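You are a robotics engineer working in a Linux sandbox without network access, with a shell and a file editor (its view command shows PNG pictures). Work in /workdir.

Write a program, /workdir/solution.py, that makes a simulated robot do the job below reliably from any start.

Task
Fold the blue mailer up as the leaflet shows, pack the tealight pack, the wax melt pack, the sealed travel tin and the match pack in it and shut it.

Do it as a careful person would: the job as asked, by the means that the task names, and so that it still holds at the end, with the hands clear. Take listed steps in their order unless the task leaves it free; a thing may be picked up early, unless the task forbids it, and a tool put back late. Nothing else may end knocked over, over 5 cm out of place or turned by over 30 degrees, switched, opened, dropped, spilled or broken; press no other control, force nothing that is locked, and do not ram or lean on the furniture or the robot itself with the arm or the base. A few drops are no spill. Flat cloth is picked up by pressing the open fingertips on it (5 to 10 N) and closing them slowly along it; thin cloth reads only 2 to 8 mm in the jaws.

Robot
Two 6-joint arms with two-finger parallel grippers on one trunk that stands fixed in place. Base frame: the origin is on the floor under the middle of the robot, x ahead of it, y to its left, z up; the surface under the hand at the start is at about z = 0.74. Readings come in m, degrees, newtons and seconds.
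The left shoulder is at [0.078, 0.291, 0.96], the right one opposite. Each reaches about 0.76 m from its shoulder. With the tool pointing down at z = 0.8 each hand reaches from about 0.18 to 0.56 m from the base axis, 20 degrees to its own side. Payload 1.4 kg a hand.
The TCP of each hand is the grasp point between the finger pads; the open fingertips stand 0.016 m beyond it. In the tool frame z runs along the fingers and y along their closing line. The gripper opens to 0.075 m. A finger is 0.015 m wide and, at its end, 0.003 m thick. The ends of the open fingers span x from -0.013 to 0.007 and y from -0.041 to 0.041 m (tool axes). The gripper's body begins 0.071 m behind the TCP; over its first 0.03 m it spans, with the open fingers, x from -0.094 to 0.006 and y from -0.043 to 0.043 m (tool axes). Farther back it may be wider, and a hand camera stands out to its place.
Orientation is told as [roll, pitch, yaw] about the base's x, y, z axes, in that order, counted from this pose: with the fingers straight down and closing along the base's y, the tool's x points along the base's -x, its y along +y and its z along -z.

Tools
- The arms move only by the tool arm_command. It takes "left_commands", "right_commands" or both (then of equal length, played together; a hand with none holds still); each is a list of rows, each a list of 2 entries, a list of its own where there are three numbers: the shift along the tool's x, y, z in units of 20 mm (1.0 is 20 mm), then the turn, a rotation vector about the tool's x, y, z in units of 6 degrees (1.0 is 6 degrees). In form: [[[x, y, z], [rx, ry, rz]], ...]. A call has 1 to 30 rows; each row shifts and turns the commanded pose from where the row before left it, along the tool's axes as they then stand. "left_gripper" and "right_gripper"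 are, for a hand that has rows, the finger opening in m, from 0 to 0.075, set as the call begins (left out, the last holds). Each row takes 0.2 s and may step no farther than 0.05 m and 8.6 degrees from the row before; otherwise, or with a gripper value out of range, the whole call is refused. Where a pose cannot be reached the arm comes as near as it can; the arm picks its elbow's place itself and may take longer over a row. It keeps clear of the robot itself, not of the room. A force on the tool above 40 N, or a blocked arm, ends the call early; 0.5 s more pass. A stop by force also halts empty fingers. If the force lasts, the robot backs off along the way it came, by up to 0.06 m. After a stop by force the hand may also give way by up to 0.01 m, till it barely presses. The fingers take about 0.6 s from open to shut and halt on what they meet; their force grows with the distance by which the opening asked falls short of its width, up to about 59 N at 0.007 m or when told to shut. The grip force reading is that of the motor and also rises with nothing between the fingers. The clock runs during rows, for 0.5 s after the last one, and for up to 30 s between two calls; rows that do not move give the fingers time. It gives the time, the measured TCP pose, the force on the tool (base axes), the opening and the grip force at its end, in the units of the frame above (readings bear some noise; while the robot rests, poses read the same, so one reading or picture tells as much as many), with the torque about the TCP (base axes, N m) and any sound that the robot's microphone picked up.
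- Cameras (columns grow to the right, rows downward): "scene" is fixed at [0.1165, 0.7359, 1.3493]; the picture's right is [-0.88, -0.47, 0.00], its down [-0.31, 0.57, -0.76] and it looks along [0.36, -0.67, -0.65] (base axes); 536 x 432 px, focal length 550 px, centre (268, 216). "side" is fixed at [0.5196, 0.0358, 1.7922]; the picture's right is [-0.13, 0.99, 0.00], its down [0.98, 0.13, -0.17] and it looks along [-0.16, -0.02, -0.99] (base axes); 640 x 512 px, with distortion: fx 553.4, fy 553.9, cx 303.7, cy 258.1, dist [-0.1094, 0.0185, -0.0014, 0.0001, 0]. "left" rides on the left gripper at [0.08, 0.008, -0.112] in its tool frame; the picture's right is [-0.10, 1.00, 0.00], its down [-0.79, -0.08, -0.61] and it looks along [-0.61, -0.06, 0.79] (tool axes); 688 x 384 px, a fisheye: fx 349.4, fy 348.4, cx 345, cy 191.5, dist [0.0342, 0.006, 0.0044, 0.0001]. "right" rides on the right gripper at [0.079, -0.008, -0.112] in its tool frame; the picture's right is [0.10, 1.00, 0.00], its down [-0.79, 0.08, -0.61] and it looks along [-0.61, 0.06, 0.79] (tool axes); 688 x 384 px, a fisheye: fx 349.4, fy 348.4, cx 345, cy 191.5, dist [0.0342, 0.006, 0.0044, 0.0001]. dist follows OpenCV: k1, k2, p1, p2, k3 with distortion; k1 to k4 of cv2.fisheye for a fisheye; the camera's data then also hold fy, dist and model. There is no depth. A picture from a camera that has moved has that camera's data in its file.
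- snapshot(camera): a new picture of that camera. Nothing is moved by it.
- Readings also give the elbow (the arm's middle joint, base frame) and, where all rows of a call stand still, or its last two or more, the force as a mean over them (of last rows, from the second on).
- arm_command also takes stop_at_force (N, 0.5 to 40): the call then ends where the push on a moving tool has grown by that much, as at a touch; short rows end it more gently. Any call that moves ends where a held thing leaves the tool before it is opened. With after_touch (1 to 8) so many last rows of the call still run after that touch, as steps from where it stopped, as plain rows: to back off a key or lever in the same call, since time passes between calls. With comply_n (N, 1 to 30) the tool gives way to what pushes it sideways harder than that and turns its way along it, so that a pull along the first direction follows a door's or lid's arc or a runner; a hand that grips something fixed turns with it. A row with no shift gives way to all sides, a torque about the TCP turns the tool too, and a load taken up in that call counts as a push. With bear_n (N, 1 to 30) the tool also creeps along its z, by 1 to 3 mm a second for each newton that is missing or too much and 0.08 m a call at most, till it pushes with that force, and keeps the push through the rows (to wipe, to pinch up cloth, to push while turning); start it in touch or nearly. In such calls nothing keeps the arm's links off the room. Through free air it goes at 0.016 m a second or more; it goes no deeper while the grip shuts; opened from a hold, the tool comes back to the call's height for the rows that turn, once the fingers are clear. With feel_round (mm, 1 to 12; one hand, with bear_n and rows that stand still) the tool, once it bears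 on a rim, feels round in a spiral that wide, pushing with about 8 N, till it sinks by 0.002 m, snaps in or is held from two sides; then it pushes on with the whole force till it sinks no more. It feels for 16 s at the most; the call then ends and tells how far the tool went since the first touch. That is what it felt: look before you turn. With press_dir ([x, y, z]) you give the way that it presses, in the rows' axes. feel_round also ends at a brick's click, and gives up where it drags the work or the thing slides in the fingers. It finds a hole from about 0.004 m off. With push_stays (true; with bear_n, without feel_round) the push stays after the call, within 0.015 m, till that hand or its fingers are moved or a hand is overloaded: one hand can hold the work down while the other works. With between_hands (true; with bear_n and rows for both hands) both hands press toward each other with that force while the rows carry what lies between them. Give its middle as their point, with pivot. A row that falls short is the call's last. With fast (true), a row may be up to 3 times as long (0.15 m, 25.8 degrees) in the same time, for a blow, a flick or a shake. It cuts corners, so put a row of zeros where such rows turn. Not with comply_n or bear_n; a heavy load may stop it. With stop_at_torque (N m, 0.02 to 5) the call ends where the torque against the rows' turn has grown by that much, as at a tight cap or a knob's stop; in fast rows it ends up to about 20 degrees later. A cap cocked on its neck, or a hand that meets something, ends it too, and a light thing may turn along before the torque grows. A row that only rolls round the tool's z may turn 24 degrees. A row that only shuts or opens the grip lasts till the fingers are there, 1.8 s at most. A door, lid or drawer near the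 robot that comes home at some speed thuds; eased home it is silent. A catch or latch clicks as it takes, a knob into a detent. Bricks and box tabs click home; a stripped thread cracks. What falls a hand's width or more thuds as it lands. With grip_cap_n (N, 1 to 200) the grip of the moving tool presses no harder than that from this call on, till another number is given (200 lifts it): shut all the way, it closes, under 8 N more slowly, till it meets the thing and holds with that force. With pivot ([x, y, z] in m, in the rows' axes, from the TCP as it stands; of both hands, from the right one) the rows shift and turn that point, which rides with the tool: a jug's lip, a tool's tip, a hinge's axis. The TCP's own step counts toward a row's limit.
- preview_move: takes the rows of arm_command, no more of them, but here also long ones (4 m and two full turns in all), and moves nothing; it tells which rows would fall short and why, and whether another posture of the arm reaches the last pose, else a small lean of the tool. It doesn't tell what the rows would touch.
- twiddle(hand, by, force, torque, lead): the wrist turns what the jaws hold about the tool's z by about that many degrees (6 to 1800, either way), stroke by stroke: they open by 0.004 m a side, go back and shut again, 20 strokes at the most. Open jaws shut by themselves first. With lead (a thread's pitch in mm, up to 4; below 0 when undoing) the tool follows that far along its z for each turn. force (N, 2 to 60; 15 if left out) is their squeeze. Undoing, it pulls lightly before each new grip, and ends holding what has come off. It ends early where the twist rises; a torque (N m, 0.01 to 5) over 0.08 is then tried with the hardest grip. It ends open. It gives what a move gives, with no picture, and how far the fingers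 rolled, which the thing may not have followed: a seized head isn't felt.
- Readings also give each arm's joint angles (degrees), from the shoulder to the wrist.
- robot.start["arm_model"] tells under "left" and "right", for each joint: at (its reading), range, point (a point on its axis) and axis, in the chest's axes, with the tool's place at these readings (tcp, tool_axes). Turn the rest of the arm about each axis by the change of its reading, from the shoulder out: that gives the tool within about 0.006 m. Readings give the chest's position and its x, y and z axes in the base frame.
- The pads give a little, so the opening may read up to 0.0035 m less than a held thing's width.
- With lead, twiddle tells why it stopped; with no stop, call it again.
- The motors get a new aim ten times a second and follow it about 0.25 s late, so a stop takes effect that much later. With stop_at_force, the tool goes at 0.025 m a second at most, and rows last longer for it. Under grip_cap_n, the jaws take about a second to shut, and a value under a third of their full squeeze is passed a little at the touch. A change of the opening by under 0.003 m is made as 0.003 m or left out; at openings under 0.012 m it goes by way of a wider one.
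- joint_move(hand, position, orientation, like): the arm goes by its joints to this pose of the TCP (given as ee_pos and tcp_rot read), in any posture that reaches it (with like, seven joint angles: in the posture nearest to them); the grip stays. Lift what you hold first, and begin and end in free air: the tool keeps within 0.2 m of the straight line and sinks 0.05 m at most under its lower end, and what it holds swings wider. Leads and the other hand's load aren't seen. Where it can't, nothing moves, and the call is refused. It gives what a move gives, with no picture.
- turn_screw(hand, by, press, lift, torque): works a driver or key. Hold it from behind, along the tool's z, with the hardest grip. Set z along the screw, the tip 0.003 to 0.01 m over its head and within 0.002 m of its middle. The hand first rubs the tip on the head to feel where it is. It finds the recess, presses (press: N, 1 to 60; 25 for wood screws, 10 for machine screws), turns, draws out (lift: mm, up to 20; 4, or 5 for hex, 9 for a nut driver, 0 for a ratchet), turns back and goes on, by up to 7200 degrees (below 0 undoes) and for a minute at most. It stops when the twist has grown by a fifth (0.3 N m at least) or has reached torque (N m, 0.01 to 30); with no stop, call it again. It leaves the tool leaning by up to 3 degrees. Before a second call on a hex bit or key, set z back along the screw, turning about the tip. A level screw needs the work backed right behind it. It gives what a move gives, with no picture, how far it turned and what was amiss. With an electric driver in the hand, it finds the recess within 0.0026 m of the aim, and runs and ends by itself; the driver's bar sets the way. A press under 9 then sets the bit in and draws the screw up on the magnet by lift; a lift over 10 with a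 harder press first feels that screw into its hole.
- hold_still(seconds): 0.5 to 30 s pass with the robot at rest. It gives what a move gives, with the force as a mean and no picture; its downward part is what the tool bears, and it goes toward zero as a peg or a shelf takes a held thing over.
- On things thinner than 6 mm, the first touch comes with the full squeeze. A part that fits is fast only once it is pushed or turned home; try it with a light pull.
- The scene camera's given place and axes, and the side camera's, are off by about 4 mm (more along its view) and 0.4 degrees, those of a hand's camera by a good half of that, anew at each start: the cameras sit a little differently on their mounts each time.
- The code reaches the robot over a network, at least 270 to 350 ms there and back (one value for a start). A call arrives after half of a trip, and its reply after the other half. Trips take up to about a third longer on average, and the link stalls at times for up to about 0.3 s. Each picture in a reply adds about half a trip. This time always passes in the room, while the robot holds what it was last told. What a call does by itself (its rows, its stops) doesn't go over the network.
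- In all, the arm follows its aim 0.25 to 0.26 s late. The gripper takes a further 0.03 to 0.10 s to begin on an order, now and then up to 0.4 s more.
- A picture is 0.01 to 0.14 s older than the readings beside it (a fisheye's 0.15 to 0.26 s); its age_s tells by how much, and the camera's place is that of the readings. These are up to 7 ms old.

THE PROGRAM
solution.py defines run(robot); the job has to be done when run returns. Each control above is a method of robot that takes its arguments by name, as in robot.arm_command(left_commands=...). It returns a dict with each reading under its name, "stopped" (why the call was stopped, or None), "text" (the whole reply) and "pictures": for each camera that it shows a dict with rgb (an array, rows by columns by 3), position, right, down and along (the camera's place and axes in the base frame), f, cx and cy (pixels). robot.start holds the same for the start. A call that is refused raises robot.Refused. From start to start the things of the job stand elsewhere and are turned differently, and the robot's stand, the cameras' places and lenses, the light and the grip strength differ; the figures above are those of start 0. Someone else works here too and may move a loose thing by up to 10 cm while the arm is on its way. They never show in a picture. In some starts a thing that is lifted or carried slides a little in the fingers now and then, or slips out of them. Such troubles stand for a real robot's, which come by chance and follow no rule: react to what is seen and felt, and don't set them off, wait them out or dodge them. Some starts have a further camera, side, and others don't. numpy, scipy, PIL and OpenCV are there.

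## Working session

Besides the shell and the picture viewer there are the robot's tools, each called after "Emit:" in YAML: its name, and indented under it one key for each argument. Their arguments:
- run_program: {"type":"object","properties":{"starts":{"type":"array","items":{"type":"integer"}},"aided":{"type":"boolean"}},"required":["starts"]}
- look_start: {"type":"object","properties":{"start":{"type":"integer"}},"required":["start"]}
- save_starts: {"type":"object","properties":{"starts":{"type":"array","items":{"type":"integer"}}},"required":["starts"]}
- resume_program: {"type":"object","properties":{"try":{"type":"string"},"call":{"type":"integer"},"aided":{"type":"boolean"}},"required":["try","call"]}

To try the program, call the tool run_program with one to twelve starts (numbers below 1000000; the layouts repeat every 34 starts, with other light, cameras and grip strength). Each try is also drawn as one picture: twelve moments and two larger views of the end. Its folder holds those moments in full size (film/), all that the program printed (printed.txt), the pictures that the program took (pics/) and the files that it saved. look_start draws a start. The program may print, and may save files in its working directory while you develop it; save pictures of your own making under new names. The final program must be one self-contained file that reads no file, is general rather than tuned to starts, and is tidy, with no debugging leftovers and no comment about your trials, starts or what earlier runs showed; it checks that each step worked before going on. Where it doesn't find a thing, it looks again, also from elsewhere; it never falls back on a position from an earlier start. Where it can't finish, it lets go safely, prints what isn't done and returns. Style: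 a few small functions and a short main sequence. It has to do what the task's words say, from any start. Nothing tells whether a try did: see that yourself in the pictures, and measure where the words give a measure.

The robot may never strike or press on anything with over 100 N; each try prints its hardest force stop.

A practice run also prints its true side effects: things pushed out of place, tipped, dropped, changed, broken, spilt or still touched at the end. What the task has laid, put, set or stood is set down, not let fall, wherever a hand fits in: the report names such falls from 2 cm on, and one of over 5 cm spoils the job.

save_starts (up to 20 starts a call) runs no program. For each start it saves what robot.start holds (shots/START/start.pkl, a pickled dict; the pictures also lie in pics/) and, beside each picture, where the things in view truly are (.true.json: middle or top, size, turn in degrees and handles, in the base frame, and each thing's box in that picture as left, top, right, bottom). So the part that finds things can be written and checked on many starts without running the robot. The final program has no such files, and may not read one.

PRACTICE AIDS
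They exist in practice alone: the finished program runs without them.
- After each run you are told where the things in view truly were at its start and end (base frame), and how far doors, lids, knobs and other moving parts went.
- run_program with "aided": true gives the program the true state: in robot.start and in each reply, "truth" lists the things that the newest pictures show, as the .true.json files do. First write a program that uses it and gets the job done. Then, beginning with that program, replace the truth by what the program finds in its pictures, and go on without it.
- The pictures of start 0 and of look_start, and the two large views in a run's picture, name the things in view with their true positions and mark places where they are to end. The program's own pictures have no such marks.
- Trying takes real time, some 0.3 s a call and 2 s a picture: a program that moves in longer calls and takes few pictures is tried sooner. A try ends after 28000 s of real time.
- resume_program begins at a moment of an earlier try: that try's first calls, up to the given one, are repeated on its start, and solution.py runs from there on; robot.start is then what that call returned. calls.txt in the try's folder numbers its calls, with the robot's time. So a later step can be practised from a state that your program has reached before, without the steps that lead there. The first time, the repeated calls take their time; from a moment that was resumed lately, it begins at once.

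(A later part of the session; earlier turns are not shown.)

View /workdir/view/a.png

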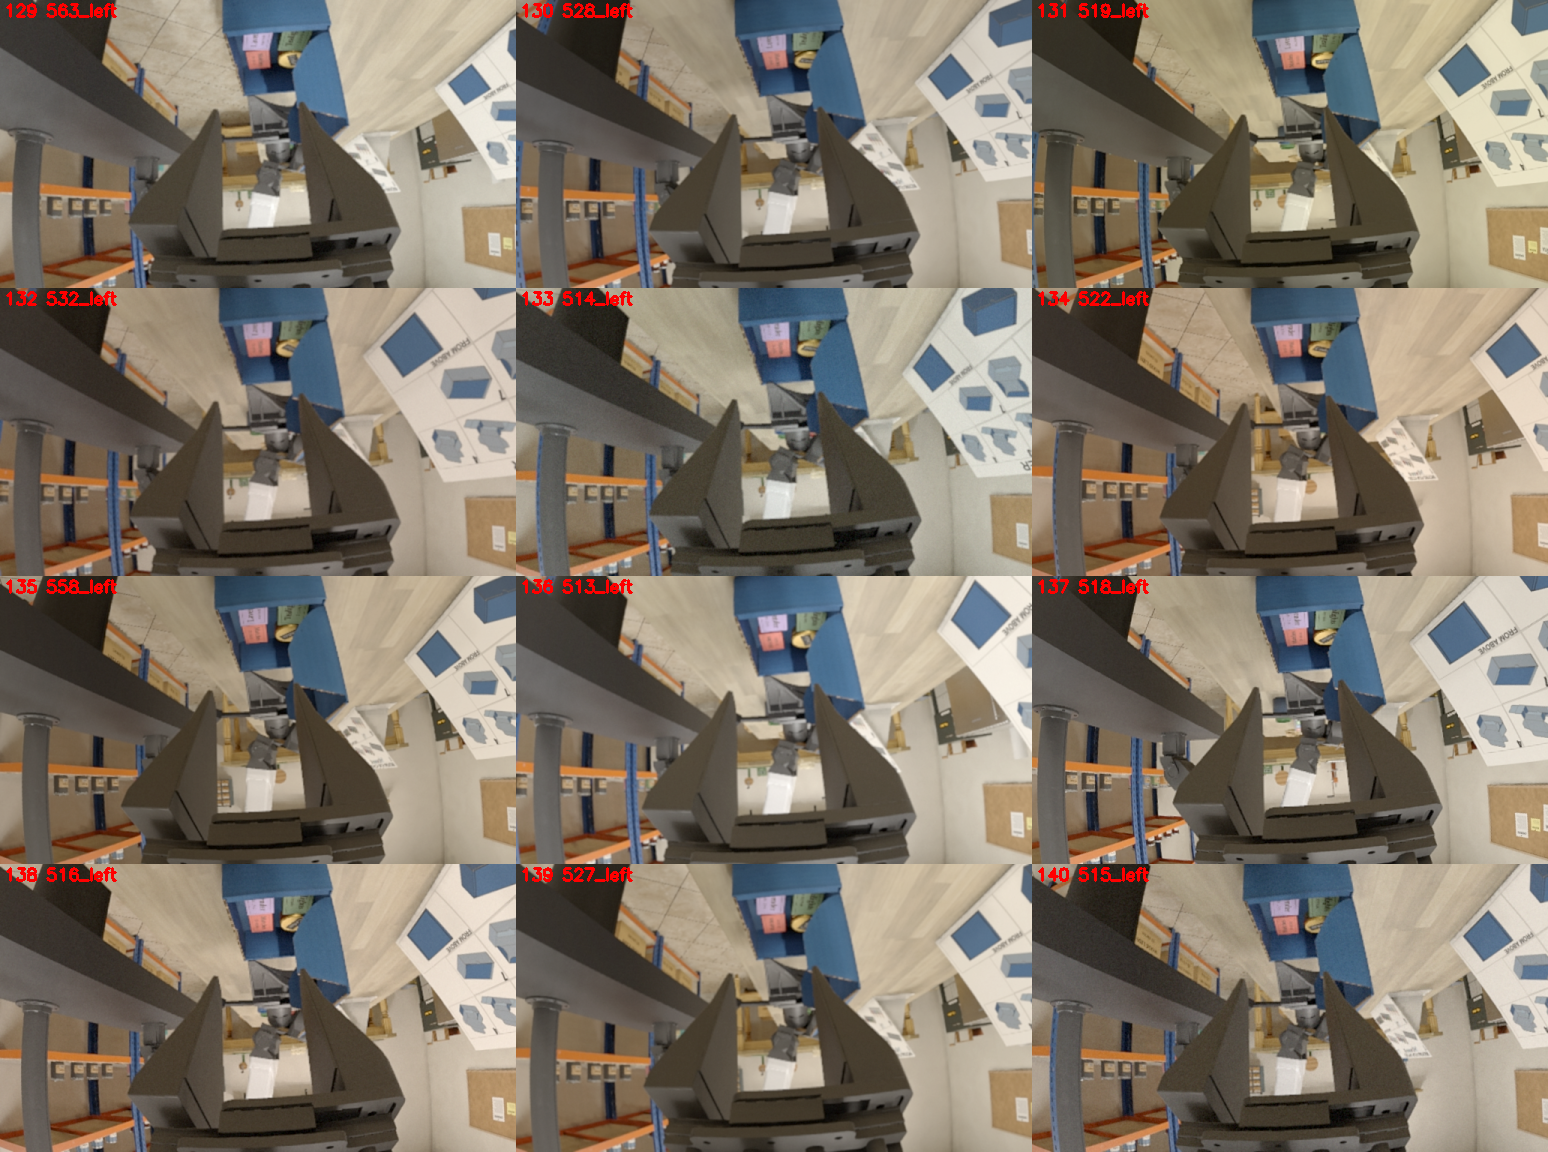

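```bash
cd /workdir && grep -n -B6 -A3 joint_move runs/105_start129/calls.txt | cut -d: -f2- | cut -d- -f2- | tr '\n' ';'; echo; for s in 129 135 130 132 139 133; do echo $s $(awk '{printf "%s", substr($4,1,1)}' runs/105_start$s/calls.txt); done; cat tools/pics.py | head -20
```

```text
58 103.4 s snapshot;59 107.2 s arm_command;60 108.7 s arm_command;61 110.1 s arm_command;62 112.2 s arm_command;63 113.3 s arm_command;64 114.4 s joint_move;65 117.5 s arm_command;66 118.7 s joint_move;67 119.0 s snapshot;68 119.6 s snapshot;69 120.2 s snapshot;
129 assssasasasasaasasasasasasaassasasaaaaaaaasaasaaaaaaaasaasaaaaajajssssaasssaaaaasssasssaaaasssaasssaaaaasssasssaaaaaaaaaaaaaaaaaahaaasssaaaaaaasssaaaaaaaaaaaaasssaasssaaaaaasssaasssaaaaaaaaaaaahasssaaaaahasssaaaaasssaaaaaaaaaaaaahasssaaaaahasssaasssaaasssaaasssaaaaasssaaaaaaaaaaasssaaaaasssaaaaaasssaaasssaaaaasssaaaaaaaaaaasssaaaasssaasaaaaaassaaaaaaasaaasaaaaaaaasaasaaaaaassaaaaaaaaasaaasaaaaaaaasaasaaaaaassaaaaaaasaaasaaaaaassaaaaaaaaasaasssaasssaaaaaasssasssaaaasssaaaaaaaaaaaasssasssaaahaaaaasssaaaaaaaaaaaasssaaaaasssasssaaaaaaaaaaaaaaaaaaaaaassss
135 assssasasasasasasaasasasasasasaassassasaaaaaaaasaasaaaaaaaasaaasssaaaaaasssasssaaasssaasssaaaaasssasssaaaaaaaaaaaaaaaaaaaaahaaasssaaaaaaasssaaaaaaaaaaaaaasssaasssaaaaaasssaasssaaaaaaaaaaaahasssaaaaahasssaaaaasssaaaaaaaaaaaahasssaaaaahasssaasssaaasssaaaaasssaaaaaaaaaaaaaaasssaaaaasssaaaaaaaasssaaaaaaaaaaaaaaasssaaaasssaasaaaaaassaaaaaaasaaasaasasasasaaaaaaaasaasaaaaaassaaaaaaasaaasaaaaaassaaaaaaasaaasaaaaaaaasaasaaaaaassaaaaaaasaasssaasssaaaaaasssasssaaaasssaaaaaaaaaaaaasssasssaaahaaaaasssaaaaaaaaaaaasssaaaaasssasssaaaaaaaaaaaaaaaaaaaassss
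130 assssasasasasasasaasasasasaassasaaaaaaaasaasaaaaaaasasaasaaaaaaaasaaasssaaaaaasssaasssaaaasssaasssaaaaasssasssaaaaaaaaaaaaaaaaaaahaaasssaaaaaaasssaaaaaaaaaaaasssaasssaaaaaasssaasssaaaaaaaaaaaahasssaaaaahasssaaaaasssaaaaaaaaaaaahasssaaaaahasssaasssaaasssaaaaasssaaaaaaaaaaaaaaasssaaaaasssaaaaaaaasssaaaaaaaaaaaaaaasssaaaasssaasaaaaaassaaaaaaasaaasaaaaaassaaaaaaasaaasaaaaaassaaaaaaasaaasaaaaaassaaaaaaaaasaasssaasssaaaaaasssasssaaaasssaaaaaaaaaaaasssasssaaahaaaaasssaaaaaaaaaaaasssaaaaasssasssaaaaaaaaaaaaaaaaaaaaassss
132 assssasasasasasasaasasasasaassasasaaaaaaaasaasaaaaaaaasaaasssaaaaaasssaasssaaaasssaasssaaaaasssasssaaaaaaaaaaaaaaaaaaahaaasssaaaaaaasssasssaaaaaaaaaaaaaasssaasssaaaaaasssaasssaaaaaaaaaaaahasssaaaaahasssaaaaasssaaaaaaaaaaaahasssaaaaahasssaasssaaasssaaasssaaaaasssaaaaaaaaaaaaaaasssaaaaasssaaaaaaaasssaaaaaaaaaaaaaaasssaaaasssaasaaaaaassaaaaaaasaaasaaaaaassaaaaaaasaaasaaaaaassaaaaaaasaaasasasaaaaaassaaaaaaasaasssaasssaaaaaasssasssaaaasssaaaaaaaaaaaasssasssaaahaaaaasssaaaaaaaaaaaasssaaaaasssasssaaaaaaaaaaaaaaaaaaaaassss
139 assssasasasasaasasasasasaassasaaaaaaaasaaasssaaaaaasssasssaaaasssaasssaaaaasssasssaaaaaaaaaaaaaaaaaaahaaasssaaaaaaasssaaaaaaaaaaaaasssaasssaaaaaasssaasssaaaaaaaaaaaahasssaaaaahasssaaaaasssaaaaaaaaaaaahasssaaaaahasssaasssaaasssaaasssaaaaasssaaaaaaaaaaaaaaasssaaaaasssaaaaaaaasssaaaaaaaaaaaaaaasssaaaasssaasaaaaaassaaaaaaasaaasaaaaaaaasaasaaaaaassaaaaaaasaaasaaaaaassaaaaaaasaaasaaaaaaaasaasaaaaaassaaaaaaasaasssaasssaaaaaasssasssaaaasssaaaaaaaaaaaasssasssaaahaaaaasssaaaaaaaaaaaasssaaaaasssasssaaaaaaaaaaaaaaaaaaaaassss
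133 assssasasasasasaasasasasasasaassasaaaaaaaasaaasssaaaaaasssaasssaaaaasssasssaaaaaaaaaaaaaaaaaaaaahaaasssaaaaaaasssaaaaaaaaaaaaaasssaasssaaaaaasssaasssaaaaaaaaaaaahasssaaaaahasssaaaaasssaaaaaaaaaaaahasssaaaaahasssaasssaaasssaaasssaaaaasssaaaaaaaaaaaaaaasssaaaaasssaaaaaaaasssaaaaaaaaaaaaaaasssaaaasssaasaaaaaassaaaaaaasaaasaaaaaassaaaaaaasaaasaaaaaassaaaaaaasaaasaaaaaaaasaasaaaaaassaaaaaaasaasssaasssaaaaaasssasssaaaasssaaaaaaaaaaaaasssasssaaahaaaaasssaaaaaaaaaaaasssaaaaasssasssaaaaaaaaaaaaaaaaaaaassss
"""pics.py cols scale RUN.START first last [camera] -> montage of the program's pictures by call number"""
import sys,glob,cv2,numpy as np,json,os
cols,sc=int(sys.argv[1]),float(sys.argv[2]); r,s=sys.argv[3].split('.'); a,b=int(sys.argv[4]),int(sys.argv[5]); cam=sys.argv[6] if len(sys.argv)>6 else ''
d='/workdir/runs/%03d_start%s/pics/'%(int(r),s); ims=[]
for f in sorted(glob.glob(d+'*%s.png'%cam)):
    n=int(os.path.basename(f).split('_')[0])
    if a<=n<=b:
        im=cv2.resize(cv2.imread(f),None,fx=sc,fy=sc,interpolation=cv2.INTER_AREA); cv2.putText(im,os.path.basename(f)[:-4],(4,16),0,0.55,(0,0,255),2); ims.append(im)
h,w=max(i.shape[0] for i in ims),max(i.shape[1] for i in ims)
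ims=[cv2.copyMakeBorder(i,0,h-i.shape[0],0,w-i.shape[1],0) for i in ims]; ims+=[ims[0]*0]*(-len(ims)%cols)
cv2.imwrite('/workdir/view/a.png',np.vstack([np.hstack(ims[k:k+cols]) for k in range(0,len(ims),cols)])); print(len(ims))
```

```bash
cd /workdir && python3 tools/pics.py 4 0.5 105.129 52 86 && cp view/a.png view/b.png && python3 tools/pics.py 4 0.5 105.135 368 412 && python3 - <<'E'
from PIL import Image
a,b=Image.open('/workdir/view/b.png'),Image.open('/workdir/view/a.png')
W=Image.new('RGB',(max(a.width,b.width),a.height+b.height+10),'white'); W.paste(a,(0,0)); W.paste(b,(0,a.height+10)); W.save('/workdir/view/a.png'); print(W.size)
E
```

```text
8
12
(1376, 1042)
```

View /workdir/view/a.png

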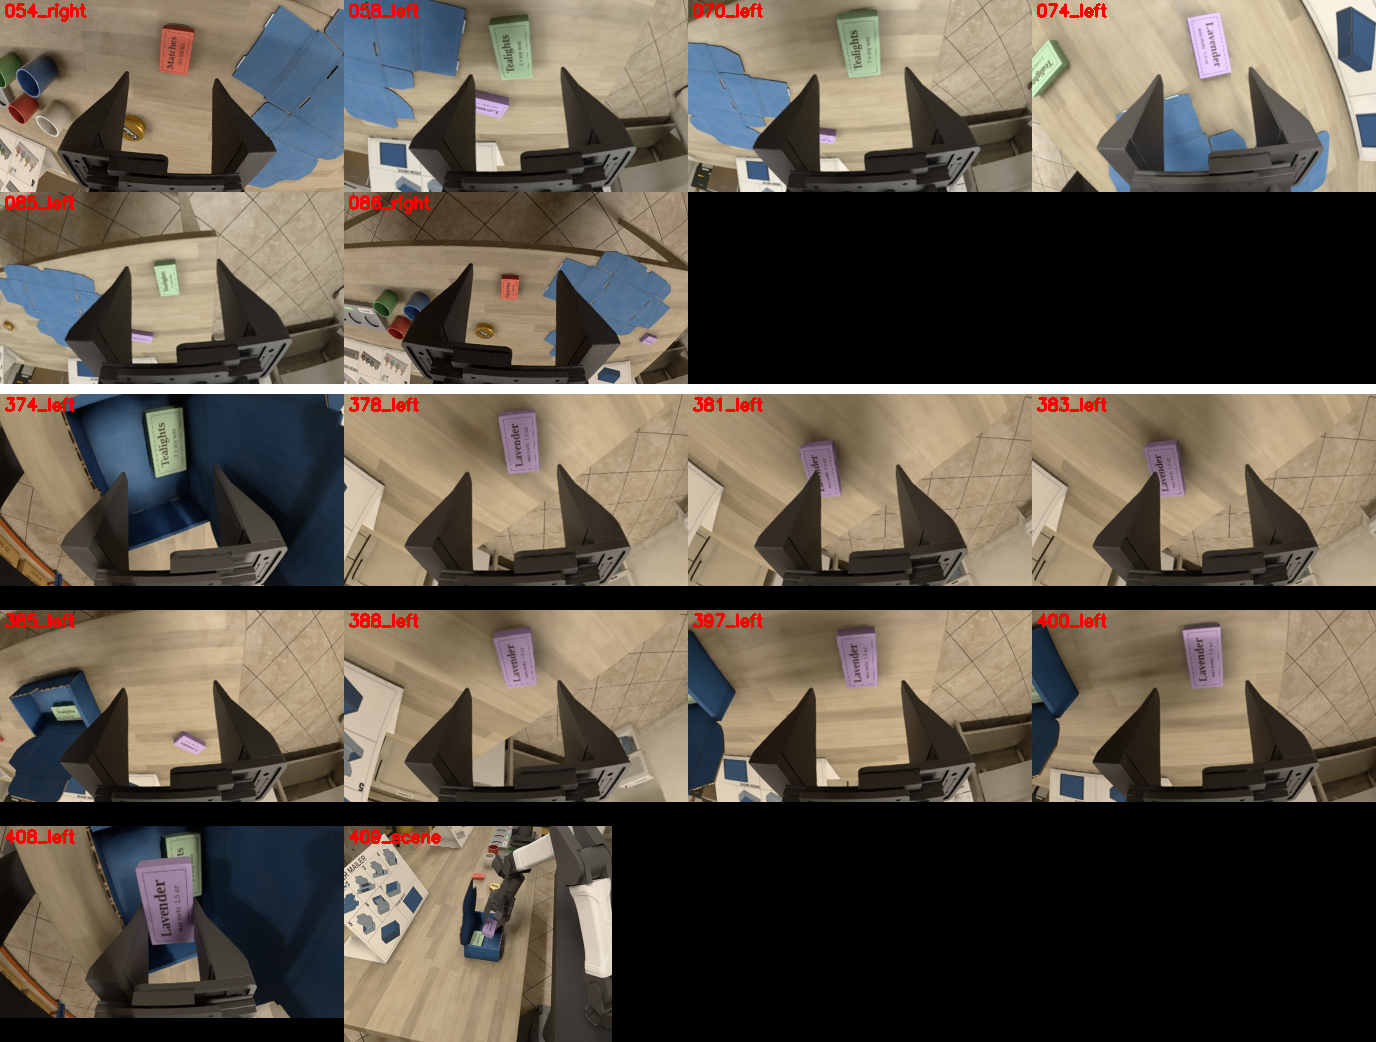

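```bash
cd /workdir && cmp solution.py runs/105_start140/solution.py && echo "identical to the tested file"; grep -n -E "^(import|from) " solution.py; grep -n -i -E "DEV\b|truth|pickle|open\(|imread|imwrite|np\.load|#|trial|earlier run" solution.py; grep -n "print(" solution.py; python3 -m pyflakes solution.py 2>/dev/null
```

```text
identical to the tested file
1:import re
2:from contextlib import suppress
3:from itertools import product
5:import numpy as np
6:import cv2
7:from scipy.optimize import least_squares
8:from scipy.spatial.transform import Rotation as Rot
985:def footprint(name, place):
990:    return np.vstack([footprint(other, place) for other, place in job.items.items() if other != name])
1102:        outline = footprint(name, spot)
1149:            if in_the_way(footprint(name, job.items[name]), busy):
1959:            print('Stopped: %s. Not done: %s.' % (why, ', '.join(s.__name__.replace('_', ' ') for s in STEPS[k:])))
```

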